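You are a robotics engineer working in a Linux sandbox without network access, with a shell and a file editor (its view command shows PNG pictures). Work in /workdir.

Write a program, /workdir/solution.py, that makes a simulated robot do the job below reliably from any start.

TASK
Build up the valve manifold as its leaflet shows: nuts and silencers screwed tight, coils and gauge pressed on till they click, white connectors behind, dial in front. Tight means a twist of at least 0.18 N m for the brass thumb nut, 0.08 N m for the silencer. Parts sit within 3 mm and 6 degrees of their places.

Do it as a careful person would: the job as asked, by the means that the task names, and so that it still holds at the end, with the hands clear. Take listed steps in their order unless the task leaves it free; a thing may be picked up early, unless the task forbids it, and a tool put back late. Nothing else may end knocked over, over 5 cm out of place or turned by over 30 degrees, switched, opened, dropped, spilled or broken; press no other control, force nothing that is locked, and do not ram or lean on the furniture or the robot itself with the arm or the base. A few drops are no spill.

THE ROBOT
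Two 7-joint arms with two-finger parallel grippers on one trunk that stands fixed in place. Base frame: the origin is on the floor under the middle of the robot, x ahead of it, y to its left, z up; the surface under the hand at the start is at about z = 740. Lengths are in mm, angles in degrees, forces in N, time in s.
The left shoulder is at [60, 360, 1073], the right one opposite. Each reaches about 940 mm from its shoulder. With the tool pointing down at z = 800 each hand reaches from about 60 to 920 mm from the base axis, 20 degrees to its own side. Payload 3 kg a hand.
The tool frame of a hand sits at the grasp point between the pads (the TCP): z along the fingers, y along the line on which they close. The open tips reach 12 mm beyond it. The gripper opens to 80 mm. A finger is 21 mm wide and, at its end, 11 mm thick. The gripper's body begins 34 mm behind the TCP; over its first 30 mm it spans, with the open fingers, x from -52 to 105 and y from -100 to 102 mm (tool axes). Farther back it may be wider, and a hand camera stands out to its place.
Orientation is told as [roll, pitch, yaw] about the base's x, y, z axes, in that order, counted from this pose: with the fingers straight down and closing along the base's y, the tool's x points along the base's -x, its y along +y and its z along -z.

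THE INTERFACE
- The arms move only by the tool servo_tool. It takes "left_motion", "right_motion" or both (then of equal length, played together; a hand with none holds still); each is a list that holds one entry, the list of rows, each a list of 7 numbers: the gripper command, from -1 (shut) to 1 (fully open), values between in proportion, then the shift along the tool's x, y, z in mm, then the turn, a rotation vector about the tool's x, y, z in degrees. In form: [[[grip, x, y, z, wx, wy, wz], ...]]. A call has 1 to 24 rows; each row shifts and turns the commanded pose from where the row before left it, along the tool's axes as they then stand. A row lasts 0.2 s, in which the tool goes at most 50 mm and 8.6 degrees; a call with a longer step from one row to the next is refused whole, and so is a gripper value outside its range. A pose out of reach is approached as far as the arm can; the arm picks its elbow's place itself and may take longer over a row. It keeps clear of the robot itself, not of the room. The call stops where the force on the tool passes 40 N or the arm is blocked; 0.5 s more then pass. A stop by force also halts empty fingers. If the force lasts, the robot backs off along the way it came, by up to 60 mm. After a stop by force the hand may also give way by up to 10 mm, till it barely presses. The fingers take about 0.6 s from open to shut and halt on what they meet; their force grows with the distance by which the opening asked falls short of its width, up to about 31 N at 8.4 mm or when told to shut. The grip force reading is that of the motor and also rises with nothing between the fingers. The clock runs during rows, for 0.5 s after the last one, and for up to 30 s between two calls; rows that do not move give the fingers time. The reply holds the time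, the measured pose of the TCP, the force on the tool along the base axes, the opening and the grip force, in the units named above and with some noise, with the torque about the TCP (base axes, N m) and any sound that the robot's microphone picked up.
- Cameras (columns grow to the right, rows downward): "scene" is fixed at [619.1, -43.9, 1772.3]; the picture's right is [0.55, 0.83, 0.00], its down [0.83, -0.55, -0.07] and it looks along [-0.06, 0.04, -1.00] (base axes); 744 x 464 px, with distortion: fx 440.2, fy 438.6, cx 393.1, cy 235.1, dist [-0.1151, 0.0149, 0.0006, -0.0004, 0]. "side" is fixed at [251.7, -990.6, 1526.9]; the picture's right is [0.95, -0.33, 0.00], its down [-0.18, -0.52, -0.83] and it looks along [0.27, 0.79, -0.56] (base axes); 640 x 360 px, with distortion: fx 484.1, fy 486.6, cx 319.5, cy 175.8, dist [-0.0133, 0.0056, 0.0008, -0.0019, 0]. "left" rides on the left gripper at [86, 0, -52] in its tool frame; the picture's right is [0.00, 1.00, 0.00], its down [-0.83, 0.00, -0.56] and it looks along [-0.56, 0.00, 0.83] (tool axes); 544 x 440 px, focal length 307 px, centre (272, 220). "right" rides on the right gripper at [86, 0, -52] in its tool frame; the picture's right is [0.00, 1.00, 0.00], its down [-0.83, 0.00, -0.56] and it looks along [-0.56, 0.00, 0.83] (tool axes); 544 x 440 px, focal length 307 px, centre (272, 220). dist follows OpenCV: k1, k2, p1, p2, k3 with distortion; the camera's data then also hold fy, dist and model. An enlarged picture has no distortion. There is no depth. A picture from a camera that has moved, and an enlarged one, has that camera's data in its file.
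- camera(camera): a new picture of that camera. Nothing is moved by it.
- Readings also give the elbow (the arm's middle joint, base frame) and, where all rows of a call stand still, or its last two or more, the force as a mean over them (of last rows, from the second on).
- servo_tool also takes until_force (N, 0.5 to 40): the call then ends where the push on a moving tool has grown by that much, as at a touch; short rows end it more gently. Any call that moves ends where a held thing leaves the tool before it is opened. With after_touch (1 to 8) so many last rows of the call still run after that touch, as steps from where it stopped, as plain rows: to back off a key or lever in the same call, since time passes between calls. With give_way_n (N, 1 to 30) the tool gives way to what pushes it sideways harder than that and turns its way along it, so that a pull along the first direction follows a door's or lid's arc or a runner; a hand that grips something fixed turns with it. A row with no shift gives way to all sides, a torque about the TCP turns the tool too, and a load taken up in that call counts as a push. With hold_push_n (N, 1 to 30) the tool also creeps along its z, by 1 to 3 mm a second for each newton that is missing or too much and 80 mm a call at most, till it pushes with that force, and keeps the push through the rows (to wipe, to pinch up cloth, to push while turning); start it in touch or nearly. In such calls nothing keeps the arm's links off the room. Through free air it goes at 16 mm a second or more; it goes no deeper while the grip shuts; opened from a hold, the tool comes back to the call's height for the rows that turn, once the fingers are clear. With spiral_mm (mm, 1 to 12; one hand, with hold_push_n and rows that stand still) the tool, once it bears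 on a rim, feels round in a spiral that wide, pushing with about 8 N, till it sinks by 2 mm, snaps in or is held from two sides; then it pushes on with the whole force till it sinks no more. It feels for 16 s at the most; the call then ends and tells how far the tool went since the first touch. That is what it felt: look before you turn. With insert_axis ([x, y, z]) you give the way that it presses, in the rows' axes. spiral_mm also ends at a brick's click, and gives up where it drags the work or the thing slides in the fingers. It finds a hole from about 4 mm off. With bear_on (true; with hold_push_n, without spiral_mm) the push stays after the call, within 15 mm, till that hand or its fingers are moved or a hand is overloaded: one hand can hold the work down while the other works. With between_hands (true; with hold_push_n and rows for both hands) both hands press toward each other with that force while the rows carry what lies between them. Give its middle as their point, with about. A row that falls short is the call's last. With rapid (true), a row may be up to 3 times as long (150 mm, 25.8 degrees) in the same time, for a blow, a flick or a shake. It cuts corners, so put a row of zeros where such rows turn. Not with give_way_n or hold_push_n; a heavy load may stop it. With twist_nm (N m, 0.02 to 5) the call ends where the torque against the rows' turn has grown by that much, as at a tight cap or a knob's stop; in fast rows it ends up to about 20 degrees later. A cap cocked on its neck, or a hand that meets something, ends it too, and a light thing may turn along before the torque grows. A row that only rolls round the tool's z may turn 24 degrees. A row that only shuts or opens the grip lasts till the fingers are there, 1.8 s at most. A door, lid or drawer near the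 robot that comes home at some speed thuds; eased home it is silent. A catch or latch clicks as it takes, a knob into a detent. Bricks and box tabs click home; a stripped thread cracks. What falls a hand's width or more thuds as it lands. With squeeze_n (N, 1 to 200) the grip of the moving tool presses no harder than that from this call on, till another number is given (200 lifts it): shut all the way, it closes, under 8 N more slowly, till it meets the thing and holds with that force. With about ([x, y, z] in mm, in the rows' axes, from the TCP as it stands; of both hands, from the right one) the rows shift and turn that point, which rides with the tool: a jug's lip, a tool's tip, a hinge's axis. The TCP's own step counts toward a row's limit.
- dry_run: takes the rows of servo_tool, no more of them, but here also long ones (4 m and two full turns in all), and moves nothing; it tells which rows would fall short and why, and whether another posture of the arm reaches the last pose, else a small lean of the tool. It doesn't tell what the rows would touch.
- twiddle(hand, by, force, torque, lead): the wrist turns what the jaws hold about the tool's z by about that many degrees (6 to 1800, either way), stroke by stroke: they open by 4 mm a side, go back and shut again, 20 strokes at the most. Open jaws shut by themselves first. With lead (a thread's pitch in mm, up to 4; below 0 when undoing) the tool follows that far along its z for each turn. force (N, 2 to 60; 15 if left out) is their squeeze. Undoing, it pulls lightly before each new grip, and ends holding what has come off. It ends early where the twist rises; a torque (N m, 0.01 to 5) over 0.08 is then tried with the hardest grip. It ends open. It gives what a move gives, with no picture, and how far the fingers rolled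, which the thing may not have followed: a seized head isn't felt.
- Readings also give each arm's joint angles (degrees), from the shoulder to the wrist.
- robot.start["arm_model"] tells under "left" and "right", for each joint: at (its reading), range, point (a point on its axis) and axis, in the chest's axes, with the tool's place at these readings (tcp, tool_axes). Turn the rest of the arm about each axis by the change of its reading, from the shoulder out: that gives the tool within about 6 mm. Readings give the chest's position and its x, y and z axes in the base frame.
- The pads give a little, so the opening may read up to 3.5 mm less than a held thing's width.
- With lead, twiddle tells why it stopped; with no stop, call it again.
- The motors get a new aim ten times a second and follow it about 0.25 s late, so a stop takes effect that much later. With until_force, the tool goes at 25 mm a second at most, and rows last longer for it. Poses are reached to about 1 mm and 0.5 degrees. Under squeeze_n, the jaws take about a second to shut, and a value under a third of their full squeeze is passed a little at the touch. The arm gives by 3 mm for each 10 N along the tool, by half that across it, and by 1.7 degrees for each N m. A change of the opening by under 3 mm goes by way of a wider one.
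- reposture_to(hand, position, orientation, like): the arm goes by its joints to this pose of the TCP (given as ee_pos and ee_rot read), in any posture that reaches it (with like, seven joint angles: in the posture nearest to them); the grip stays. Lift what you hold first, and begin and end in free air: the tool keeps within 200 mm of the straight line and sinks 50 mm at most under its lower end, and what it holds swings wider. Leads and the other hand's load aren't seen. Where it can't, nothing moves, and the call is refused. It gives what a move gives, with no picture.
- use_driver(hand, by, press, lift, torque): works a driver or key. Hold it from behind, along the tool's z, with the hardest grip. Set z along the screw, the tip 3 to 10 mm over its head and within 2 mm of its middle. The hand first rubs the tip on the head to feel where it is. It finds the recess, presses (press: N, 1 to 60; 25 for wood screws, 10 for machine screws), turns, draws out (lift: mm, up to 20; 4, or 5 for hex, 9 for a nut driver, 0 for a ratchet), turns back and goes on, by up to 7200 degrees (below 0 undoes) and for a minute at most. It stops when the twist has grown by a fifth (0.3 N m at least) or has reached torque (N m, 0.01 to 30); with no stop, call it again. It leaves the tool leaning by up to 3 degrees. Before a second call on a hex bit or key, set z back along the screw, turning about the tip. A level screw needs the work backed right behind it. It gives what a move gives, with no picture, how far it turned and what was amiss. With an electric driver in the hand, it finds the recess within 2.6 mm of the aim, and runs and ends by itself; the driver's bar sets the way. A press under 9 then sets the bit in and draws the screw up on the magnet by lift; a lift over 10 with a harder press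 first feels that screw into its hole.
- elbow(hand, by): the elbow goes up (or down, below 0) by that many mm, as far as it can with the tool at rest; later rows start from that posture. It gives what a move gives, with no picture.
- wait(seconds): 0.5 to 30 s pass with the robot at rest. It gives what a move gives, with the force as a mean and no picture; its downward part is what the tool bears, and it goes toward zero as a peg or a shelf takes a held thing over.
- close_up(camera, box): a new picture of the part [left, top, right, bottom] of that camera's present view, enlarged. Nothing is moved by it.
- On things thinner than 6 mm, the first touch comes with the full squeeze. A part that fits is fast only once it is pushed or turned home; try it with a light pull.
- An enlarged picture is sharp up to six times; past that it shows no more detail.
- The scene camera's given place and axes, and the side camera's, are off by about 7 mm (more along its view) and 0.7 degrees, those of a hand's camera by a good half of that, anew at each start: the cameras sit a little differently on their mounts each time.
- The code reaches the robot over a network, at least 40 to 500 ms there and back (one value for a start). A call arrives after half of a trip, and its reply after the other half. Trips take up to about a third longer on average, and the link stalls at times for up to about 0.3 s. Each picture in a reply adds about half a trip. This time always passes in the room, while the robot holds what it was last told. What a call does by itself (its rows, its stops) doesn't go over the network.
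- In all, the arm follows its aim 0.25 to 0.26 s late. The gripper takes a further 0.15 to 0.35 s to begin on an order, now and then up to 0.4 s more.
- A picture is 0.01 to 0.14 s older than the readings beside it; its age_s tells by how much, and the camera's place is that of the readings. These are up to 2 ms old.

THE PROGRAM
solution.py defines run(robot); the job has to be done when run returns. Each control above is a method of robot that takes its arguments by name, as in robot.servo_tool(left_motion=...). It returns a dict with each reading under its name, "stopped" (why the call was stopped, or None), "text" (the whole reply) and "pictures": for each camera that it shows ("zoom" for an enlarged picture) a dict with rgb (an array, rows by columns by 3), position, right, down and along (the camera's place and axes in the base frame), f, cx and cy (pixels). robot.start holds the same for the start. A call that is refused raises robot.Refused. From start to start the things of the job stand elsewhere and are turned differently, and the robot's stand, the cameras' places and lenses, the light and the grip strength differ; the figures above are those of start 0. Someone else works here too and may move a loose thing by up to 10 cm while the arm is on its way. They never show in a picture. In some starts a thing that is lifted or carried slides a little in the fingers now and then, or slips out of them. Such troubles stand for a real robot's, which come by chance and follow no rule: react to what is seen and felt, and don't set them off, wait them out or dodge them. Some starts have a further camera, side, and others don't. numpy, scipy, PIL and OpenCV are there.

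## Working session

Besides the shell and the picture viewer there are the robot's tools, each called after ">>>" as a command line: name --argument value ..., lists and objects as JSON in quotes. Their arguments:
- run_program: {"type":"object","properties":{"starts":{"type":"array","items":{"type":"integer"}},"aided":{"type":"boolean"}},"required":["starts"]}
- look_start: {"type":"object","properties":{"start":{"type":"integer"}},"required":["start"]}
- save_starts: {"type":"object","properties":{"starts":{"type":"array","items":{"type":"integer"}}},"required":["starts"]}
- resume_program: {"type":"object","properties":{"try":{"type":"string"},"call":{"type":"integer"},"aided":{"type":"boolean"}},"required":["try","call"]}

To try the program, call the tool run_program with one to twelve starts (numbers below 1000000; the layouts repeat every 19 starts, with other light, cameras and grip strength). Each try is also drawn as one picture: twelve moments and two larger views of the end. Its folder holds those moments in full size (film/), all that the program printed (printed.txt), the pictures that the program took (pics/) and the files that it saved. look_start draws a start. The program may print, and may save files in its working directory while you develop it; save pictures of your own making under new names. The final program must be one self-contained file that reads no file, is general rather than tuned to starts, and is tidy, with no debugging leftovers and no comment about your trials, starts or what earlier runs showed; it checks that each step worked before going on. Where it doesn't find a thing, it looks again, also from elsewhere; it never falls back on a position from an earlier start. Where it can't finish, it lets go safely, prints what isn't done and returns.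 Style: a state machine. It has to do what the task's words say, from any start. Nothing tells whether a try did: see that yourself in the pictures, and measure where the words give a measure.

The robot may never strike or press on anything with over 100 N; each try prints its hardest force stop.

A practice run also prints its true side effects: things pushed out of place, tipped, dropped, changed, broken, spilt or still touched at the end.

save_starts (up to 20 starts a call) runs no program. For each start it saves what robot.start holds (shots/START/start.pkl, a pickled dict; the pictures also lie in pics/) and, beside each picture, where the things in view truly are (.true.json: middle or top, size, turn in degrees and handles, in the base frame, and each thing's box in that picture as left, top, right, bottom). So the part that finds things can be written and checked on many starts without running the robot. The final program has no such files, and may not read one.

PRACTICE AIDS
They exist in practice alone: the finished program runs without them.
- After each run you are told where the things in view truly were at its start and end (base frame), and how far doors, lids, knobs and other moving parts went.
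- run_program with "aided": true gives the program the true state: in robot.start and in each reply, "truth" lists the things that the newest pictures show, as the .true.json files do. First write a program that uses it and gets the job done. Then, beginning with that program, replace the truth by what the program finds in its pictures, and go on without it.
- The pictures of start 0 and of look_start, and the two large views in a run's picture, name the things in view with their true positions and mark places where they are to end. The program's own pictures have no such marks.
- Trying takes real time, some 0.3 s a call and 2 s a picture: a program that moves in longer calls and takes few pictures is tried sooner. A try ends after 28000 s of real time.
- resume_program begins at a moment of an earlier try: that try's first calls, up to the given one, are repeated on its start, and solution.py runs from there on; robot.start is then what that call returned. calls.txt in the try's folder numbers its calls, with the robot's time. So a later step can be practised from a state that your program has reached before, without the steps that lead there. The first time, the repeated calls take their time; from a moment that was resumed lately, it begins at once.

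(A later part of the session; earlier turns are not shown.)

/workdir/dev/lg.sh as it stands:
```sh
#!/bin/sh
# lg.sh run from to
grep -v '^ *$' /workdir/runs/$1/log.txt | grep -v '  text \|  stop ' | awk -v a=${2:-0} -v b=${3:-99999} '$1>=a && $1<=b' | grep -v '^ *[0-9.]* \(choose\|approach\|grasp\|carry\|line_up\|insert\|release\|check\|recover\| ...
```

```bash
cd /workdir; cat src/20_shapes.py | sed -n 110,216p; cat dev/env.py
```

```text
        marks = []
        for solid in solids:
            for start, end, first, second, blends in solid.edges():
                count = max(1, round(np.linalg.norm(end - start) / spacing))
                outward = unit(first + second)
                for share in (np.arange(count) + 0.5) / count:
                    point = start + share * (end - start) - (0 if blends else bevel) * outward
                    marks.append((point, unit(end - start), first, second, outward, blends, False, solid.colour))
        for frame, radius in rings:
            for angle in np.arange(0, 360, 30 if radius < 10 else 10):
                rim = frame @ turn(z=angle) @ shift(radius)
                marks.append((rim[:3, 3], rim[:3, 1], rim[:3, 2], rim[:3, 2], -rim[:3, 0], False, True, self.colour))
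        (self.points, self.tangents, self.first, self.second,
         self.outward, self.blends, self.is_ring, self.colours) = map(np.array, zip(*marks))
        self.patches, patch = [], max(4.5, math.sqrt(np.linalg.norm(solids[0].patches(100)[1], axis=1).sum() / 110))
        for solid in solids:
            points, areas = solid.patches(patch)
            bare = np.ones(len(points), bool)
            for other in solids:
                bare &= (other.gap(points + 0.3 * unit(areas)) > 0) | (other is solid)
            for painted in [*prints, *(rod(radius, (-0.1, 0.1), None, frame) for frame, radius in rings), solid]:
                inside = bare & (painted.gap(points) < 0.01)
                bare &= ~inside
                if painted.colour and inside.any():
                    self.patches.append((painted.colour, points[inside], areas[inside]))

    def gap(self, points):
        return np.min([solid.gap(points) for solid in self.solids], axis=0)

    def resting(self, orientation, place):
        """The pose in which the shape touches the table with its centre over that place."""
        corners = apply(placed(orientation, 0), self.corners - self.centre)
        return placed(orientation, (place[0], place[1], TABLE_Z - corners[:, 2].min())) @ shift(*-self.centre)


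def bores(radius, places, low, high):
    """Both mouths of upright holes through a part."""
    return [(frame, radius) for x, y in places for frame in (shift(x, y, high), shift(x, y, low) @ DOWN)]


def valve_shape(colour):
    return Shape([box((-28, 28), (-10, 10), (0, 24), colour), rod(4, (24, 42), "steel", shift(ARMATURE_X), 12),
                  box((-28.35, -23), (-10.35, 10.35), (8.2, 23.7), "black")],
                 rests=[(0, 0, 1), (0, 1, 0), (0, -1, 0), (1, 0, 0), (-1, 0, 0), (0.45, 0, -1)],
                 prints=[box((-18, 18), (-11, 11), (8, 23)), rod(8, (23, 43), frame=shift(ARMATURE_X))])


TABLE_Z = 740.0
MANIFOLD_HEIGHT = 32.0
ARMATURE_X = 14.0
STUD_X, STUD_Y = -16.0, 86.0
STATIONS = (54.0, 18.0, -18.0, -54.0)
PORTS = np.array([(x, y, 0) for y in STATIONS for x in (-10, 0, 10)], float)
PINS = np.array([(x, y, 0) for y in STATIONS for x in (-21, 21)], float)
SOCKETS = np.array([(8, 127, 0), (12, -124, 0), (12, -170, 0)], float)

RACK_HOLES = np.array([(0, 60, 0), (0, 0, 0), (0, -52, 0)], float)

MANIFOLD = Shape(
    [box((-32, 32), (-192, 147), (-26, 0), "steel"), box((-36, 36), (-210, 165), (-32, -26), "black")]
    + [rod(3, (0, 45), "steel", shift(STUD_X, y), 8) for y in (-STUD_Y, STUD_Y)]
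    + [rod(2, (0, 9), "steel", shift(*pin), 6) for pin in PINS]
    + [rod(6, (32, 46), "steel", shift(0, y, -15) @ turn(y=-90), 8) for y in STATIONS + (127,)], spacing=3)
RACK = Shape(
    [box((-20, 20), (-70, 80), (-17, 0), "steel"), box((-34, 34), (-70, 280), (-20, -17), "steel")]
    + [box((-24, 24), (y - 5, y + 5), (-17, -8), "steel") for y in (115, 165, 215, 265)], spacing=4)
LEAFLET = Shape([box((0, 60), (-275, 240), (0, 340), "white")], spacing=30)
LEAFLET_LEAN = 18.0
# The room that is left to the leaflets of the workplaces to the right and the left: foot and span, from the manifold.
NEIGHBOURS = [(125, (-1000, -428)), (240, (385, 900))]

SHAPES = {
    "gasket": Shape([box((-28, 28), (-10, 10), (0, 2), "orange")],
                    bores(2.75, [(x, 0) for x in (-21, -10, 0, 10, 21)], 0, 2), bevel=0.15),
    "blue valve": valve_shape("blue"),
    "yellow valve": valve_shape("yellow"),
    "red valve": valve_shape("red"),
    "block": Shape([box((-28, 28), (-10, 10), (0, 24), "green")], [(shift(x) @ DOWN, 2.75) for x in (-21, 21)],
                   rests=[(0, 0, 1), (0, 1, 0), (1, 0, 0), (0, 0, -1)]),
    "bar": Shape([box((-9, 9), (-97, 97), (0, 8), "steel")], bores(3.75, [(0, -STUD_Y), (0, STUD_Y)], 0, 8),
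                 rests=[(0, 0, 1), (1, 0, 0)], spacing=3.5),
    "nut": Shape([rod(13, (5.3, 15), "brass"), rod(8, (0, 5.3), "brass", sides=12)], bores(3.4, [(0, 0)], 0, 15),
                 rests=[(0, 0, 1), (0, 0, -1), (1, 0, 0)], bevel=0.2, roughness=0.45),
    "coil": Shape([box((-11, 11), (-11, 11), (0, 24), "black"), box((11, 18.7), (-8, 8), (4, 20), "white")],
                  bores(4.5, [(0, 0)], 0, 24), rests=[(0, 0, 1), (0, 1, 0), (0, -1, 0), (1, 0, 0), (-1, 0, 0), (0, 0, -1)],
                  spacing=1.5, bevel=0.45),
    "silencer": Shape([rod(10.9, (6, 34), "white"), rod(8.4, (0, 6), "brass", sides=12),
                       rod(4.7, (-8, 0), "brass", sides=12)], rests=[(1, 0, 0), (0, 0, -1), (0, 0, 1)], roughness=0.7),
    "gauge": Shape([rod(20, (-10, 10), "black", shift(z=30.3) @ turn(y=90), 32),
                    box((-7, 7), (-7, 7), (0, 11), "brass"), rod(4, (-12, 0), "steel", sides=12)],
                   [(shift(-10, 0, 30.3) @ turn(y=-90), 18.1)],
                   rests=[(0, 0, 1), (1, 0, 0), (-1, 0, 0), (0, 1, 0.38), (0, -1, 0.38)],
                   prints=[rod(17, (-1, 1), "white", shift(-10, 0, 30.3) @ turn(y=90))]),
}
HALF_TURNS = [np.eye(4), turn(z=180)]
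ALL_TURNS = [turn(z=angle) for angle in range(0, 360, 15)]
# A coil turned over like this looks the same, but doesn't click home.
COIL_FLIP = shift(z=24) @ turn(x=180)


def twins(kind):
    """The turns about its own z that leave a part as it was."""
    if kind in ("nut", "silencer"):
        return ALL_TURNS
    return HALF_TURNS if kind in ("gasket", "block", "bar") else HALF_TURNS[:1]


import pickle,time,glob,json,os,sys
for f in sorted(glob.glob('/workdir/src/*.py')): exec(compile(open(f).read(),f,'exec'))
np.set_printoptions(precision=2,suppress=True,linewidth=200)
def pp(p): return f'{p[:3,3]} r{rotation_vector(p).round(1)}'
def unpack(d,lens):
    v=View.__new__(View); v.__dict__.update(d); v.lens=lens; v.maps={}
    if 'jpg' in d: v.rgb=cv2.imdecode(d['jpg'],1)[:,:,::-1].copy()
    v.size=vec(*v.rgb.shape[1::-1]); return v
def loadrun(path):
    d=pickle.load(open(path,'rb')); L={}
    for s,m in d['mounts'].items(): L[s]=Lens(); L[s].mount=m
    for k in ('survey','close','cal'): d[k]=[unpack(x,L[s]) for s,x in d.get(k,[])]
    d['lens']=L; return d
class FakeHand(Hand):
    def __init__(s,side,shoulder=None,lens=None):
        s.side=side; s.outward=1 if side=='left' else -1; s.shoulder=vec(60,360*s.outward,1073) if shoulder is None else shoulder
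        s.balls=BODY_BALLS*(1,s.outward,1); s.load=NO_LOAD; s.shunned=[]; s.lens=lens or Lens(); s.aim=s.park=placed(tool_down(),(450,400*s.outward,1000))
class Run:
    def __init__(s,name):
        s.d=d=pickle.load(open(f'/workdir/runs/{name}/data.pkl','rb')); s.L={}
        for k,m in d['mounts'].items(): s.L[k]=Lens(); s.L[k].mount=m; s.L[k].gain=d['gains'][k]
        s.F=d['frame']; s.snaps=d['snaps']; s.hands=[FakeHand(k,d['shoulders'][k],s.L[k]) for k in('right','left')]; s.cache={}
    def view(s,n):
        if n not in s.cache: x=s.d['views'][n]; s.cache[n]=unpack(x,s.L[x['side']])
        return s.cache[n]
    def snap(s,n,tag=None): return [x for x in s.snaps if n in x['views'] and tag in(None,x['tag'])][-1]
    def scene(s,x):
        sc=Scene(s.F); sc.rack=sc.rack_home=x['rack']; sc.leaflet=x['leaflet']; sc.parts=[Part(k,p) for k,p in x['parts']]
        for q,f in zip(sc.seats,x.get('done',[])): q.passes_done=f
        return sc
def draw(im,view,shape,pose,others=(),col=None,sc=1):
    e=Edges(shape,pose,view,others,1.2)
    if not e.count: return
    uv=(view.project(apply(pose,shape.points[e.index]))+.5)*sc-.5
    for (u,v),s in zip(uv,e.support()):
        cv2.circle(im,(int(u*16),int(v*16)),14,col or ((0,255,0) if s>.3 else (255,0,255)),-1,cv2.LINE_AA,4)
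def crop(im,view,P,span,size=320,sc=1):
    u,v=view.project(P)*sc; r=span/2*view.scale(P)*sc; k=size/2/r
    return cv2.warpAffine(im,np.array([[k,0,size/2-u*k],[0,k,size/2-v*k]]),(size,size),flags=cv2.INTER_CUBIC)
def shot(view,items,P,span,size=320,label='',others=()):
    sc=max(1,size/(span*view.scale(P))); im=cv2.resize(view.rgb,None,fx=sc,fy=sc,interpolation=cv2.INTER_CUBIC)
    for s,p in items: draw(im,view,s,p,others,sc=sc)
    im=np.ascontiguousarray(crop(im,view,P,span,size,sc)[::-1,::-1]); cv2.putText(im,label,(3,13),0,.45,(255,255,0),1); return im
def sheet(ims,cols,f='/tmp/a.png'):
    ims=list(ims); ims+=[ims[0]*0]*(-len(ims)%cols)
    cv2.imwrite(f,np.vstack([np.hstack(ims[i:i+cols]) for i in range(0,len(ims),cols)])[:,:,::-1])
KIND={'valve gasket':'gasket','blanking block':'block','clamp bar':'bar','solenoid coil':'coil','brass thumb nut':'nut'}
def truepose(t):
    k=KIND.get(t['name'],t['name']); s=SHAPES[k]
    return k,shift(*t['centre'])@turn(z=t.get('yaw',-90)+90)@shift(*-s.centre)
```

```bash
cd /workdir; sh dev/lg.sh 035_start100 1440 1665 | cut -c1-140; python dev/tq.py 035_start100 035_start95 035_start96 035_start97 035_start98
```

```text
1442.5 roll 280.0 False yaw -62.6 T 0.03 [-4.7 -2.2 0.4]
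1452.6 grip 0 {'squeeze_n': 12} -> 25.1 10.9 [-0.7 0.8 -0.6]
1456.3 roll 280.0 False yaw -62.4 T 0.0 [ 2.6 2.7 -0.4]
1466.4 grip 0 {'squeeze_n': 12} -> 25.4 11.8 [ 0.2 0. -0.3]
1468.2 roll 280.0 True yaw 156.5 T -0.03 [ 0.6 1.4 -0.7]
1468.2 slacken
1474.3 roll 100.0 False yaw 117.5 T -0.01 [-0.4 -0.2 -0.1]
1476.0 grip 0 {'squeeze_n': 200} -> 24.8 20.5 [-1.7 -1.1 -0.4]
1478.0 end_pass
1491.8 SUBJ nut [-15.85 86.23 34.03] r[ 0. -0. -93.2] d [0.15 0.23 0.03] 93.2 a 0.53 v [94, 95]
1491.8 joints [[0, 31, 34, 102, -21, 54, -107], [-19, -22, 13, 153, 7, 49, -11]]
1491.8 start_screwing
1504.3 span right [203. -77.]
1510.6 grip 0 {'squeeze_n': 12} -> 24.9 11.1 [0.7 1. 0.1]
1514.4 roll 280.0 False yaw -77.0 T 0.02 [ 0.6 0.3 -2.8]
1522.8 grip 0 {'squeeze_n': 12} -> 25.0 10.8 [ 0.1 -0.4 -0.1]
1526.6 roll 280.0 True yaw 66.4 T 0.01 [-1.5 -0.7 0.7]
1526.6 tighten
1536.2 torque -0.002
1538.0 grip 0 {'squeeze_n': 200} -> 24.7 20.0 [-0.8 1.9 0.5]
1538.9 roll 2.9 False yaw 200.4 T 0.01 [-0.4 0.2 -0.1]
1539.9 roll 8.6 False yaw 191.7 T 0.02 [0.3 0.1 0.9]
1540.8 roll 8.6 False yaw 182.8 T 0.01 [ 0.1 0.1 -0.4]
1541.8 roll 8.6 False yaw 174.5 T 0.02 [2.3 0.9 1. ]
1542.7 roll 8.6 False yaw 165.8 T 0.04 [-0.3 1.1 -0.1]
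1543.6 roll 8.6 False yaw 157.2 T 0.11 [ 0.5 -0.3 -0.7]
1544.6 roll 2.9 False yaw 154.2 T 0.09 [-1.6 -2.6 0.9]
1545.5 roll 8.6 False yaw 145.6 T -0.05 [-1.7 -3.1 -0.2]
1546.6 roll 8.6 False yaw 137.1 T 0.09 [ 0.4 -2.9 0. ]
1547.5 roll 8.6 False yaw 128.5 T 0.08 [-0.4 -2. 0.7]
1548.5 roll 8.6 False yaw 119.7 T 0.12 [-3.1 -1.9 1.3]
1549.4 roll 2.9 False yaw 117.1 T 0.09 [-2.4 -2.1 1.2]
1550.4 roll 8.6 False yaw 108.3 T 0.11 [-1.1 -3.7 -0.9]
1551.4 roll 2.9 False yaw 105.5 T 0.18 [-3.5 -3.1 0.6]
1552.3 roll 2.9 False yaw 102.5 T 0.15 [-5.8 -2.5 2.8]
1553.2 roll 2.9 False yaw 99.6 T 0.14 [-4.2 -3.8 2.6]
1554.2 roll 2.9 False yaw 96.8 T 0.15 [-2.4 -2.5 1.2]
1555.2 roll 2.9 False yaw 94.0 T 0.18 [-4.2 -3. 1.6]
1556.1 roll 2.9 False yaw 91.2 T 0.1 [-1.7 -1.7 -0.9]
1557.1 roll 8.6 False yaw 82.6 T 0.09 [-3.1 -0.6 -0.6]
1558.0 roll 8.6 False yaw 73.6 T 0.0 [-3.8 -0.5 0.7]
1559.0 roll 8.6 False yaw 65.1 T 0.09 [-3.5 2.9 1.3]
1559.9 roll 8.6 False yaw 56.4 T 0.13 [-3.1 -0.2 0.5]
1560.8 roll 2.9 False yaw 53.7 T 0.07 [-1. 0.8 -0.2]
1561.7 roll 8.6 False yaw 44.9 T 0.1 [-2.5 -0.6 -0.5]
1562.6 roll 8.6 False yaw 36.0 T 0.0 [-0.5 0.1 -0.2]
1564.3 roll 8.6 False yaw 27.7 T 0.07 [1. 0.1 0.3]
1565.3 roll 8.6 False yaw 19.2 T 0.09 [ 1.8 -0.3 0.4]
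1566.2 roll 8.6 False yaw 10.2 T 0.1 [ 0.7 -3.5 -0.7]
1567.2 roll 8.6 False yaw 1.2 T 0.02 [ 0. -4.2 -0.4]
1568.1 roll 8.6 False yaw -7.0 T 0.11 [ 1.3 -2.8 0. ]
1569.0 roll 2.9 False yaw -9.8 T 0.11 [ 0.7 -2.1 -0.3]
1570.0 roll 2.9 False yaw -12.6 T 0.16 [-0.4 -3. 0.3]
1570.9 roll 2.9 False yaw -15.5 T 0.13 [-1.1 -2.7 0.2]
1571.8 roll 2.9 False yaw -18.7 T 0.12 [-1.6 -4. 0.3]
1572.8 roll 2.9 False yaw -21.2 T 0.08 [-1.1 -2. -0.3]
1573.7 roll 8.6 False yaw -30.1 T -0.05 [-2.6 -2.6 0. ]
1574.7 roll 8.6 False yaw -38.4 T 0.16 [-1.4 -4. 1.6]
1575.6 roll 2.9 False yaw -41.5 T 0.16 [-1.5 -3.6 -0.4]
1576.6 roll 2.9 False yaw -44.3 T 0.11 [-1.9 -5.1 -0.1]
1577.6 roll 2.9 False yaw -47.1 T 0.13 [-0.8 -4.9 0.2]
1579.3 roll 2.9 False yaw -50.2 T 0.08 [-0.3 -1. 2. ]
1580.2 roll 8.6 False yaw -58.9 T -0.03 [-1.2 1.2 2.2]
1581.2 roll 8.6 False yaw -67.2 T 0.13 [-3.5 -0.8 1.4]
1582.1 roll 2.9 False yaw -70.1 T 0.18 [-3.3 -1.9 1.3]
1583.2 roll 2.9 False yaw -73.1 T 0.15 [-2.4 -2.6 1. ]
1584.3 roll 2.9 False yaw -76.0 T 0.14 [-2.2 -1.7 1.4]
1591.6 grip 0 {'squeeze_n': 12} -> 24.6 11.4 [-0.1 0.9 -0.3]
1592.5 roll 280.0 True yaw 203.2 T 0.1 [1.3 0. 0.2]
1592.5 tighten
1600.7 torque 0.008
1602.5 grip 0 {'squeeze_n': 200} -> 24.5 19.6 [-0.2 0.6 0.5]
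1603.4 roll 2.9 False yaw 200.6 T 0.21 [1. 0.6 0.5]
1604.3 roll 2.9 False yaw 197.8 T 0.16 [-0.5 -0.2 0.1]
1605.2 roll 2.9 False yaw 194.7 T 0.17 [ 0.3 -0.2 0.5]
1606.2 roll 2.9 False yaw 191.9 T 0.14 [-0.8 0.4 -0.2]
1607.2 roll 2.9 False yaw 188.9 T 0.1 [ 0.2 0.3 -0.3]
1608.2 roll 8.6 False yaw 179.7 T -0.05 [1.7 0.2 0.1]
1609.1 roll 8.6 False yaw 171.7 T 0.16 [-0.8 -0.5 -0.7]
1610.0 roll 2.9 False yaw 168.7 T 0.19 [ 0.9 -2.7 1.3]
1610.9 roll 2.9 False yaw 166.1 T 0.18 [ 1.7 -2.3 1.9]
1611.9 roll 2.9 False yaw 163.0 T 0.16 [-0.2 -3.6 0.2]
1612.8 roll 2.9 False yaw 160.3 T 0.13 [ 0.9 -1.6 0.9]
1613.8 roll 2.9 False yaw 157.2 T 0.04 [ 2. -1.9 1.9]
1614.7 roll 8.6 False yaw 148.3 T 0.0 [ 0.9 -1. -0.7]
1615.7 roll 8.6 False yaw 140.0 T 0.2 [ 1.5 -1.4 -1.2]
1616.6 roll 2.9 False yaw 137.2 T 0.15 [ 0.2 -2.1 0.1]
1617.5 roll 2.9 False yaw 134.3 T 0.12 [-1.3 -2.6 1. ]
1618.5 roll 2.9 False yaw 131.6 T 0.16 [ 0.8 -1.3 0. ]
1619.4 roll 2.9 False yaw 128.3 T 0.03 [ 0.6 -0.1 -0.5]
1620.4 roll 8.6 False yaw 119.7 T 0.08 [-2.8 -2. 0.7]
1621.3 roll 8.6 False yaw 111.2 T 0.09 [-3.8 -2.5 1.6]
1622.2 roll 8.6 False yaw 102.6 T 0.09 [-3.8 -1.9 -0.2]
1623.2 roll 8.6 False yaw 93.9 T 0.01 [-2.7 -1. -0.3]
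1624.2 roll 8.6 False yaw 84.7 T -0.01 [-2.6 -0.7 0.4]
1625.0 roll 8.6 False yaw 76.6 T 0.13 [-4. -1.4 -0.5]
1626.0 roll 2.9 False yaw 73.7 T 0.12 [-3.8 -1.7 0.3]
1627.0 roll 2.9 False yaw 70.7 T 0.07 [-0.9 0.3 0.2]
1628.7 roll 8.6 False yaw 61.9 T 0.02 [ 0.2 0.9 -0.7]
1629.7 roll 8.6 False yaw 53.4 T 0.0 [ 1.2 -0.4 0.2]
1630.7 roll 8.6 False yaw 45.0 T 0.18 [ 0.6 -0.8 -0.5]
1631.7 roll 2.9 False yaw 42.0 T 0.16 [-2.1 -1. 0.3]
1632.6 roll 2.9 False yaw 39.1 T 0.09 [ 0. 0.7 -0.4]
1633.6 roll 8.6 False yaw 30.2 T -0.02 [-0.2 0. -1.1]
1635.2 roll 8.6 False yaw 21.8 T 0.02 [-0.8 -0.4 1.4]
1636.3 roll 8.6 False yaw 13.4 T 0.15 [ 3.5 -0.5 1.6]
1637.2 roll 2.9 False yaw 10.3 T 0.1 [-0.9 0.1 4.2]
1638.2 roll 8.6 False yaw 1.7 T 0.03 [ 1.1 -2.3 2. ]
1639.1 roll 8.6 False yaw -7.1 T 0.02 [-0.4 -4.2 -0.2]
1640.1 roll 8.6 False yaw -15.2 T 0.25 [-0.8 -1.1 0.8]
1641.0 roll 2.9 False yaw -18.5 T 0.18 [ 2.1 -1.9 0. ]
1642.0 roll 2.9 False yaw -21.3 T 0.16 [ 1.4 -2.2 -0.3]
1642.9 roll 2.9 False yaw -24.2 T 0.13 [-1.4 -2.5 -0.2]
1643.9 roll 2.9 False yaw -27.2 T 0.09 [-0.9 -1.6 0.1]
1644.8 roll 8.6 False yaw -36.1 T 0.01 [-2.7 -2.8 -0.3]
1645.8 roll 8.6 False yaw -44.2 T 0.17 [-1.9 -3. -0.5]
1646.7 roll 2.9 False yaw -47.3 T 0.18 [-1.7 -2.4 0.7]
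1647.7 roll 2.9 False yaw -50.0 T 0.14 [-2.8 -5.6 0.7]
1648.8 roll 2.9 False yaw -53.1 T 0.15 [-2.3 -3.2 0.7]
1649.7 roll 2.9 False yaw -56.0 T 0.08 [-4.2 -5.5 1.1]
1650.7 roll 8.6 False yaw -64.9 T -0.06 [-3.5 -4.4 -0.3]
1651.7 roll 8.6 False yaw -73.1 T 0.15 [-4.8 -3.7 1.1]
1652.6 roll 2.9 False yaw -75.8 T 0.15 [-3.7 -1.6 0.5]
1660.8 grip 0 {'squeeze_n': 12} -> 24.8 11.0 [-0.7 1.4 -0.2]
1661.9 roll 58.5 True yaw 193.6 T 0.09 [0. 0.9 1.3]
1661.9 tighten
```

View /tmp/a.png

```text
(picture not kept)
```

```bash
cd /workdir; grep -h "grip 0 {'squeeze_n': 200}" runs/03[345]_start*/log.txt -H | awk -F'[: ]+' '{print $1, $(9)}' | head -3; for r in runs/03[345]_start*; do echo -n "$r "; grep "grip 0 {'squeeze_n': 200}" $r/log.txt | head -1 | sed 's/.*-> //' | cut -d' ' -f2; done | awk '{printf "%s:%s ", substr($1,6), $2}'; echo; sh dev/lg.sh 035_start100 0 1445 | grep -v "roll\|grip 0" | cut -c1-150 | tail -60
```

```text
runs/033_start59/log.txt 40.6
runs/033_start59/log.txt 40.0
runs/033_start59/log.txt 39.4
033_start59:40.6 033_start63:25.3 033_start67:21.0 033_start68:40.5 033_start72:36.1 033_start73:34.5 034_start76:23.3 034_start77:0.1 034_start79:39.3 034_start80:23.1 034_start81:33.0 034_start83:32.9 034_start84:39.1 034_start85:27.7 034_start88:29.6 034_start89:28.6 034_start93:27.6 034_start94:25.1 035_start100:19.0 035_start101:33.7 035_start105:25.7 035_start106:31.0 035_start108:26.2 035_start109:41.7 035_start110:22.6 035_start111:43.3 035_start95:31.4 035_start96:30.7 035_start97:41.8 035_start98:38.6 
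 871.3 SUBJ yellow valve [-0.44 18.64 1.99] r[ 0. -0. -0.1] d [-0.45 0.64 -0.01] 0.1 a 0.44 v [65, 66]
 871.3 6 block right cost 2.5 w 20 30 G [-7.83 0. 26.31] r[ 0. 165. 0.] lean 15 15 out cpu 8.6
 871.3 joints [[-4, 25, 29, 114, -16, 46, -54], [-19, -22, 13, 153, 7, 49, -11]]
 889.1 SUBJ block [ 72.69 -19.82 -32.42] r[ 0. -0. -161.3] d [-0.04 0.17 0.03] 0.1 a 0.57 v [67, 68]
 889.1 6 block right cost 2.5 w 20 30 G [-7.83 0. 26.31] r[ 0. 165. 0.] lean 15 15 out cpu 5.2
 907.3 feel 3 False miss [-0.61 -0.05 0.74] F [-0.2 0.4 0.9] w 30.0
 931.2 held d [0.05 0.19 0.78] r [ 0. 0.4 -0. ] a 0.61 v 69
 937.7 feel 4 True miss [-0.9 -0.18 6.91] F [-0.1 0.1 0.6] w 19.6
 941.4 rub [1. 0.] [ -0.81 -18.44 2.71] r[0. 0. 0.2] [-2.4 -1.8 2.8]
 943.0 feel 4 True miss [-0.8 -0.48 2.21] F [-0.8 0.1 -0.1] w 19.6
 943.0 at [-0.81 -0.4 0.71] r[0.1 0. 0.2] 
 958.3 SUBJ block [ 0.46 -18.34 2.56] r[-0.3 0.5 0.2] d [ 0.57 -0.28 0.56] 0.6 a 0.71 v [70, 71]
 958.3 7 red valve right cost 1.8 w 20 30 G [ 6. 0. 24.] r[180. 0. 0.] lean 0 0 out cpu 4.7
 958.3 joints [[22, 21, 5, 117, -2, 43, 89], [-19, -22, 13, 153, 7, 49, -11]]
 974.4 SUBJ red valve [ 168.73 -182.51 -32.51] r[ -0. -0. 149.7] d [-0.15 0.48 -0.05] 0.0 a 0.53 v [72, 73]
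 974.4 also silencer [ 212.19 -120.39 -19.17] r[ 93.4 -11.1 -12. ] d [-1.24 1.18 1.26] 176.7 a 0.4 v [72, 73]
 974.4 7 red valve right cost 1.8 w 20 30 G [ 6. 0. 24.] r[180. 0. 0.] lean 0 0 out cpu 4.9
 989.7 feel 3 False miss [0.05 0.1 1.17] F [-0.5 0.1 -0.5] w 30.0
1012.7 held d [ 0.01 -0.06 0.33] r [ 0. 0.1 -0.2] a 0.51 v 74
1018.2 feel 4 True miss [-0. 0.53 6.71] F [-0.5 0.4 -0.3] w 19.4
1022.0 rub [1. 0.] [ -0.33 -53.8 3.82] r[-0.1 0.1 0.1] [-3.2 -3.6 0.8]
1023.3 feel 4 True miss [-0.1 0.33 1.81] F [-1.8 -2.7 0.9] w 19.4
1023.3 at [-0.09 0.34 0.31] r[ 0. -0. 0.2] 
1038.2 SUBJ red valve [ 0.99 -53.33 2.06] r[ 0. -0. 0.1] d [0.99 0.67 0.06] 0.1 a 0.5 v [75, 76]
1038.2 8 bar right cost 0.8 w 18 28 G [-0. -1.35 14.27] r[-123.4 123.4 8.1] lean 9 8 out cpu 1.1
1038.2 joints [[-14, 20, 32, 121, -16, 43, -62], [-19, -22, 13, 153, 7, 49, -11]]
1048.6 also nut [ 17.17 213.8 -32.47] r[-0. 0. 38.9] d [ 0.32 0.07 -0.04] 179.4 a 0.63 v [77, 78]
1048.6 SUBJ bar [ 79.3 181.05 -32.96] r[ 4.5 0.1 -174. ] d [ 0.77 0.13 -1.48] 180.0 a 0.5 v [77, 78]
1048.6 8 bar right cost 1.8 w 18 28 G [-0. 6.38 16.27] r[-123.4 123.4 8.1] lean 8 8 out cpu 2.9
1061.4 feel 3 False miss [ 0.3 -0.56 0.77] F [-0.3 -0.5 -0.1] w 27.8
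1077.7 held d [-0.07 0. 0.44] r [-0.5 0. 0.1] a 0.53 v 79
1087.7 feel 4 True miss [-0.15 0.22 1.71] F [-0.3 0.4 0.2] w 17.4
1087.7 at [-0.19 0.13 0.24] r[-0.3 0.1 -0.1] 
1102.1 SUBJ bar [-16.24 0.9 26. ] r[ 0. -0. 179.8] d [-0.24 0.89 0. ] 179.8 a 0.47 v [80, 81]
1102.1 10 nut right cost 0.3 w 25.4 35.4 G [-0. 0. 14.5] r[180. 0. 0.] lean 2 0 out cpu 3.2
1102.1 joints [[-20, 30, 47, 111, -28, 51, -108], [-19, -22, 13, 153, 7, 49, -11]]
1116.3 SUBJ nut [ 17.28 213.97 -32.47] r[ -0. -0. -53.5] d [-0.27 -0.63 0.6 ] 92.8 a 0.55 v [82, 83]
1116.3 10 nut right cost 0.3 w 25.4 35.4 G [-0. 0. 18.] r[180. 0. 0.] lean 0 0 out cpu 1.9
1129.2 feel 3 False miss [-0.12 0.14 -1.18] F [-0.5 0.6 0.1] w 35.3
1146.2 held d [-0.03 0.09 -0.11] r [-0. 0.1 0. ] a 0.64 v 84
1151.8 feel 4 True miss [-0.26 0.05 6.92] F [ 1.3 0.6 -1.1] w 24.7
1151.8 at [ 0.3 -0.18 5.42] r[-0.2 -0.2 -0.3] 
1165.7 SUBJ nut [-16.81 -85.41 40.11] r[ 1.2 1.8 20.8] d [-0.55 0.48 0.1 ] 174.2 a 0.61 v [85, 86]
1165.7 9 nut right cost 0.9 w 25.4 35.4 G [-0. 0. 14.5] r[180. 0. 0.] lean 5 0 out cpu 0.8
1165.7 joints [[12, 11, 10, 125, -3, 44, 83], [-19, -22, 13, 153, 7, 49, -11]]
1179.2 SUBJ nut [ 40.78 -220.01 -32.43] r[0. 0. 9.7] d [ 0.42 -0.41 -0.39] 178.8 a 0.55 v [87, 88]
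1179.2 9 nut right cost 1.5 w 25.4 35.4 G [-1.82 0. 16.81] r[178.5 0. 23.5] lean 15 15 out cpu 2.3
1191.6 feel 3 False miss [ 0.17 -0.23 -0.85] F [ 0.5 0. -0.5] w 35.3
1208.5 held d [ 0. 0.06 -0. ] r [-0.2 0.8 -0. ] a 0.6 v 89
1214.0 feel 4 True miss [-0.1 -0.16 7.14] F [0.7 0.1 0.2] w 24.4
1214.0 at [0.23 0.09 5.65] r[-0.1 -0.4 -0.3] 
1228.6 SUBJ nut [-15.72 86.04 39.72] r[-1.2 0.2 16.9] d [ 0.28 0.2 -0.28] 178.1 a 0.58 v [90, 91]
1228.6 joints [[4, 24, 29, 109, -15, 51, -50], [-19, -22, 13, 153, 7, 49, -11]]
1228.6 start_screwing
1244.9 span right [203. -77.]
1324.6 end_pass
1338.1 SUBJ nut [-16.67 -85.97 34.99] r[-0.6 2.5 5.1] d [-0.34 0.13 0.98] 5.8 a 0.55 v [92, 93]
1338.1 joints [[15, 10, 5, 128, -1, 42, 52], [-19, -22, 13, 153, 7, 49, -11]]
1338.1 start_screwing
1357.8 span right [218. -62.]
```

```bash
cd /workdir; grep -v '^ *$' runs/035_start101/log.txt | awk '$1>=780 && $1<=1120' | tr -s ' ' | cut -c1-210 | grep -v "roll\|joints"
```

```text
 784.9 SUBJ gasket [ 66.36 -21.16 -26.1 ] r[-15.1 -9.6 130.1] d [-0.3 -0.46 -0.12] 179.7 a 0.69 v [69, 70]
 784.9 also bar GONE [ 85.69 -27.74 -32.18] r[ -0. -0. -170.5] d [0. 0. 0.] 0.0 a 0.22 v [69, 70]
 784.9 3 gasket left cost 14.1 w 56 60 G [ 0. 14.39 11.6 ] r[ 114.9 -114.9 22.9] lean 13 13 ASIDE [ 73.87 201.8 -26.52] r[ 11.7 18.5 178.6] out cpu 3.9
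 784.9 search
 799.6 also gasket [ 66.4 -20.74 -25.95] r[ 8.5 -12.4 -48.7] d [0.04 0.41 0.16] 179.9 a 0.62 v [71, 72, 73]
 799.6 also silencer [169.07 -46.46 -12.23] r[ -0. -0. -176.1] d [-0.53 0.53 0.02] 87.5 a 0.4 v [71, 72, 73]
 799.6 also silencer [169.61 -98.66 -12.87] r[ 0.2 0.1 -5.3] d [ 0.34 0.48 -0.02] 90.7 a 0.39 v [71, 72, 73]
 799.6 found bar [745.5 -75.5 744. ] tilt 0 yaw 10
 799.6 stock 17 rack [169.75 -47.39 -12.23] r[-0. -0.1 -0.2] leaflet [222. 0. -32.] r[-0. 18. -0.] cpu 20 v [71, 72, 73]
 799.6 choose
 799.6 3 gasket left cost 16.2 w 56 60 G [ 0. 14.39 11.6 ] r[ 114.9 -114.9 22.9] lean 12 12 ASIDE [ 73.87 201.78 -26.35] r[ 11.8 19.6 178.4] out cpu 15.3
 799.6 approach
 837.8 SUBJ gasket [ 66.35 -20.82 -26.05] r[-15.4 -10.4 130.1] d [-0.06 -0.08 -0.1 ] 180.0 a 0.7 v [74, 75]
 837.8 choose
 837.8 3 gasket left cost 9.1 w 56 64.26822717423823 G [ 1.29 4.83 10.66] r[ 102. -132.9 13.4] lean 4 4 ASIDE [ 74.06 225.75 -26.26] r[-15. 2.3 44.6] out cpu 32.7
 837.8 approach
 876.6 SUBJ gasket [ 66.44 -20.9 -26.18] r[-15.2 -10. 130.1] d [ 0.1 -0.08 -0.13] 0.3 a 0.7 v [76, 77]
 876.6 3 gasket left cost 4.9 w 56 64.26822717423823 G [ 1.29 4.83 10.66] r[ 102. -132.9 13.4] lean 4 15 ASIDE [ 82. 218. -32.16] r[ 0. -0. 89.9] out cpu 5.3
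 876.6 grasp
 890.5 feel 3 False miss [0.35 0.16 1. ] F [-0.4 -0.4 2.1] w 64.1
 894.5 grip 0 {'squeeze_n': 5} -> 20.0 1.0 [-0.1 -0.5 5.1]
 895.6 grip 0 {'squeeze_n': 200} -> 0.0 27.2 [ 0.9 -0.9 8.1]
 895.6 TROUBLE grasp the fingers missed the gasket
 895.6 recover
 895.6 let_go
 902.2 search
 912.6 also gasket GONE [ 66.44 -20.9 -26.18] r[-15.2 -10. 130.1] d [0. 0. 0.] 0.0 a 0.08 v [78, 79, 80]
 912.6 also silencer [168.82 -46.83 -12.22] r[ 0. -0. -90.6] d [-0.25 -0.37 0.01] 85.5 a 0.37 v [78, 79, 80]
 912.6 also silencer [168.89 -98.88 -12.2 ] r[ -0. -0. -98.7] d [-0.74 -0.19 0.67] 93.5 a 0.38 v [78, 79, 80]
 912.6 also bar [ 87.4 -13.09 -32.18] r[-0. -0. 3.2] d [ 2.61 14.67 0.02] 6.3 a 0.51 v [78, 79, 80]
 912.6 found gasket [716.7 -74.5 741. ] tilt 0 yaw 114
 912.6 stock 17 rack [169.75 -47.39 -12.23] r[-0. -0.1 -0.2] leaflet [222. 0. -32.] r[-0. 18. -0.] cpu 20 v [78, 79, 80]
 912.6 choose
 912.6 3 bar right cost 3.9 w 18 39.74895109528039 G [ 0.19 75.11 14. ] r[ -90. -155.9 -0. ] lean 0 0 ASIDE [ 90. 130. -32.16] r[ 0. -0. -0.1] out cpu 81.4
 912.6 approach
 955.1 SUBJ bar [ 88.06 -12.74 -32.17] r[-0. -0. 3.] d [0.66 0.34 0.01] 0.3 a 0.49 v [81, 82]
 955.1 also gasket [ 56.74 -26.6 -32.16] r[ 0. 0. -66.3] d [0.79 0.17 0.02] 179.8 a 0.66 v [81, 82]
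 955.1 3 bar right cost 3.9 w 18 39.74895109528039 G [ 0.19 75.11 14. ] r[ -90. -155.9 -0. ] lean 0 0 ASIDE [ 90. 130. -32.16] r[ 0. -0. -0.1] out cpu 9.1
 955.1 grasp
 973.6 feel 3 False miss [-0.21 0.04 -0.88] F [ 0.6 -1.4 0.2] w 39.9
 977.0 grip 0 {'squeeze_n': 5} -> 23.3 3.8 [ 0. -0.4 -0.3]
 978.6 grip 0 {'squeeze_n': 200} -> 17.0 35.6 [-0.6 -1.1 0.7]
 978.6 carry
 993.3 let_go
1000.5 stop right stopped in row 6 (right hand): the force on the tool changed by as muc [ 0.3 -0.6 -0.2]
1000.5 feel 3 True miss [-0.82 -0.34 25.89] F [ 0.3 -0.6 -0.2] w 16.9
1006.9 search
1017.7 also nut [ 0.5 224.33 -32.2 ] r[ -0. -0. -170.9] d [-0.06 -0.68 0.85] 88.5 a 0.6 v [83, 84, 85]
1017.7 also gauge GONE [170.6 12.77 -12.18] r[ 0. 0. -0.1] d [0. 0. 0.] 0.0 a 0.05 v [83, 84, 85]
1017.7 also silencer GONE [169.3 -46.79 -12.22] r[ -0. -0. -92.5] d [0. 0. 0.] 0.0 a 0.08 v [83, 84, 85]
1017.7 also silencer GONE [168.89 -98.88 -12.2 ] r[ -0. -0. -98.7] d [0. 0. 0.] 0.0 a 0.08 v [83, 84, 85]
1017.7 found gauge [864.3 -25.4 779.2] tilt 0 yaw 9
1017.7 found silencer [ 593.5 -364.8 750.8] tilt 90 yaw -172
1017.7 found bar [735.5 79.3 743.9] tilt 0 yaw -155
1017.7 stock 16 rack [169.75 -47.39 -12.23] r[-0. -0.1 -0.2] leaflet [222. 0. -32.] r[-0. 18. -0.] cpu 28 v [83, 84, 85]
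1017.7 choose
1017.7 SLIDE gasket right [ 56.88 -26.92 -19.21] r[ 0.2 180. -0. ] way [30.31 17.5 0. ] cpu 13.3
1017.7 approach
1058.5 SUBJ gasket [ 56.81 -26.55 -32.15] r[ -0. -0. -66.3] d [-0.05 0.36 1.06] 1.0 a 0.72 v [86, 87]
1058.5 SLIDE gasket right [ 56.81 -26.55 -18.15] r[ 0.2 180. -0. ] way [30.31 17.5 0. ] cpu 4.7
1058.5 slide
1072.4 stop right stopped in row 7 (right hand): the force on the tool changed by as muc [-0.7 0.9 0.3]
1072.4 feel 4 True miss [0.48 0.13 6.39] F [-0.7 0.9 0.3] w 0.0
1076.2 stop right stopped in row 12 (right hand): the force on the tool changed by as mu [-1.5 -0.4 3.2]
1076.2 feel 10 True miss [-17.26 -9.13 1.6 ] F [-1.5 -0.4 3.2] w 0.0
1078.1 stop right stopped in row 7 (right hand): the force on the tool passed its limit [0.6 0.6 0.4]
1078.1 feel 10 True miss [-5.66 -3.23 -0.6 ] F [0.6 0.6 0.4] w 8.2
1079.5 search
1098.1 also gasket GONE [ 87.83 -9.16 -32.15] r[ -0. -0. -66.3] d [0. 0. 0.] 0.0 a 0.02 v [88, 89, 90]
1098.1 also bar [ 74.93 127.02 -32.18] r[-0. -0. 24.8] d [-0.15 -0.02 0.04] 179.9 a 0.49 v [88, 89, 90]
1098.1 found gasket [732.5 -64.8 740.9] tilt 0 yaw 112
1098.1 found silencer [ 802.3 -357.4 750.8] tilt 90 yaw 5
1098.1 stock 17 rack [169.75 -47.39 -12.23] r[-0. -0.1 -0.2] leaflet [222. 0. -32.] r[-0. 18. -0.] cpu 21 v [88, 89, 90]
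1098.1 choose
1098.1 3 gasket right cost 2.4 w 56 66 G [-0. 7.5 12. ] r[-127.3 127.3 0. ] lean 0 0 out cpu 1.1
1098.1 approach
```

```bash
cd /workdir; cat runs/035_start101/printed.txt; sh dev/lg.sh 035_start101 0 260 | cut -c1-170 | grep -v "joints" | head -70
```

```text
362 approach: the gasket is not where it was expected
896 grasp: the fingers missed the gasket
2366 approach: the silencer is not where it was expected
not done: the silencer at [  12. -170.    0.] on the manifold
 0.0 locate
 6.3 match 8.55
 6.3 calibrate
 35.9 adjust 6 [660.85 -47.79 772.55] r[0. 0. 0.1] 0.054
 62.5 adjust 10 [660.65 -47.89 772.16] r[0. 0. 0.1] 0.179
 62.5 survey
 92.1 found blue valve [ 828.4 -318.4 760.4] tilt 3 yaw 1
 92.1 found yellow valve [ 831.4 -265.6 760.6] tilt 2 yaw -2
 92.1 found red valve [ 835.8 -206.2 760.1] tilt 1 yaw 0
 92.1 found block [626. 228.5 752. ] tilt 0 yaw 7
 92.1 found gasket [ 742.6 -107.4 740.9] tilt 0 yaw 104
 92.1 found gasket [589.2 -61.8 741. ] tilt 0 yaw 43
 92.1 found gasket [740.3 183.4 740.9] tilt 0 yaw 161
 92.1 found gasket [729.7 61.8 747.6] tilt 14 yaw -46
 92.1 found nut [659.8 176.7 747.5] tilt 0 yaw -75
 92.1 found nut [ 632.6 -305.7 747.5] tilt 0 yaw 63
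 92.1 found coil [ 737.7 -328.1 752. ] tilt 0 yaw -19
 92.1 found coil [ 756.1 -190.3 752. ] tilt 0 yaw 21
 92.1 found coil [ 746.8 -239.4 752. ] tilt 0 yaw 138
 92.1 found gauge [830.3 -34.9 779. ] tilt 0 yaw 0
 92.1 found silencer [830.1 -94.8 772.9] tilt 0 yaw 91
 92.1 found silencer [ 830.1 -147. 773. ] tilt 0 yaw -98
 92.1 stock 16 rack [169.75 -47.39 -12.23] r[-0. -0.1 -0.2] leaflet [222. 0. -32.] r[-0. 18. -0.] cpu 85 v [11, 12, 13, 14, 15, 16, 17, 18]
 92.1 search
 135.7 also blue valve [ 167.17 -270.52 -32.21] r[-0. 0. 1.2] d [-0.23 0.34 0.6 ] 2.9 a 0.52 v [19, 20, 21]
 135.7 also silencer [169.31 -46.97 -12.23] r[ 0. -0. 96.1] d [-0.04 0.29 0. ] 5.1 a 0.36 v [19, 20, 21]
 135.7 found bar [746.9 47.6 744. ] tilt 0 yaw 9
 135.7 stock 17 rack [169.75 -47.39 -12.23] r[-0. -0.1 -0.2] leaflet [222. 0. -32.] r[-0. 18. -0.] cpu 16 v [19, 20, 21]
 135.7 0 gasket left cost 0.9 w 20 30 G [-0. 0. 12.] r[180. 0. 0.] lean 0 0 out cpu 3.6
 166.8 SUBJ gasket [ 80.12 231.6 -32.07] r[ -0. 0. 161.4] d [-0.01 0.44 0.14] 0.2 a 0.68 v [22, 23]
 166.8 0 gasket left cost 0.9 w 20 30 G [-0. 0. 12.] r[180. 0. 0.] lean 0 0 out cpu 1.8
 177.3 feel 3 True miss [ 0.4 -0.37 0.51] F [-0.1 -0.4 -0.2] w 30.1
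 180.0 grip 0 {'squeeze_n': 5} -> 19.7 4.3 [ 0. 0.2 -0.2]
 181.2 grip 0 {'squeeze_n': 200} -> 18.8 33.7 [-0.2 -0.3 0.4]
 194.4 held d [0.02 0.34 0.48] r [-0. -0.3 0. ] a 0.62 v 24
 200.5 feel 4 True miss [-0.59 -0.06 2.11] F [-0.2 0.8 0.3] w 18.8
 200.5 at [0.56 0.07 0.61] r[ 0. 0.2 -0.4] 
 215.2 SUBJ gasket [ 0.25 53.86 0.1 ] r[ 0. 0. -179.9] d [ 0.25 -0.14 0.1 ] 0.1 a 0.73 v [25, 26]
 215.2 1 gasket right cost 2.7 w 56 66 G [-0. -0. 12.] r[-127.3 -127.3 -0. ] lean 0 0 out cpu 2.6
 233.3 SUBJ gasket [ 82.55 -59.2 -32.18] r[ 0. 0. -75.8] d [ 0.53 0.17 -0.01] 179.9 a 0.73 v [27, 28]
 233.3 1 gasket right cost 2.7 w 56 66 G [-0. -0. 12.] r[-127.3 127.3 0. ] lean 0 0 out cpu 2.3
 245.4 feel 3 False miss [0.28 0.33 0.82] F [ 1. -0.1 1. ] w 65.6
 247.8 grip 0 {'squeeze_n': 5} -> 56.0 5.6 [-1.4 1.4 2.8]
 248.9 grip 0 {'squeeze_n': 200} -> 55.2 32.5 [-0.9 1.2 2.5]
```

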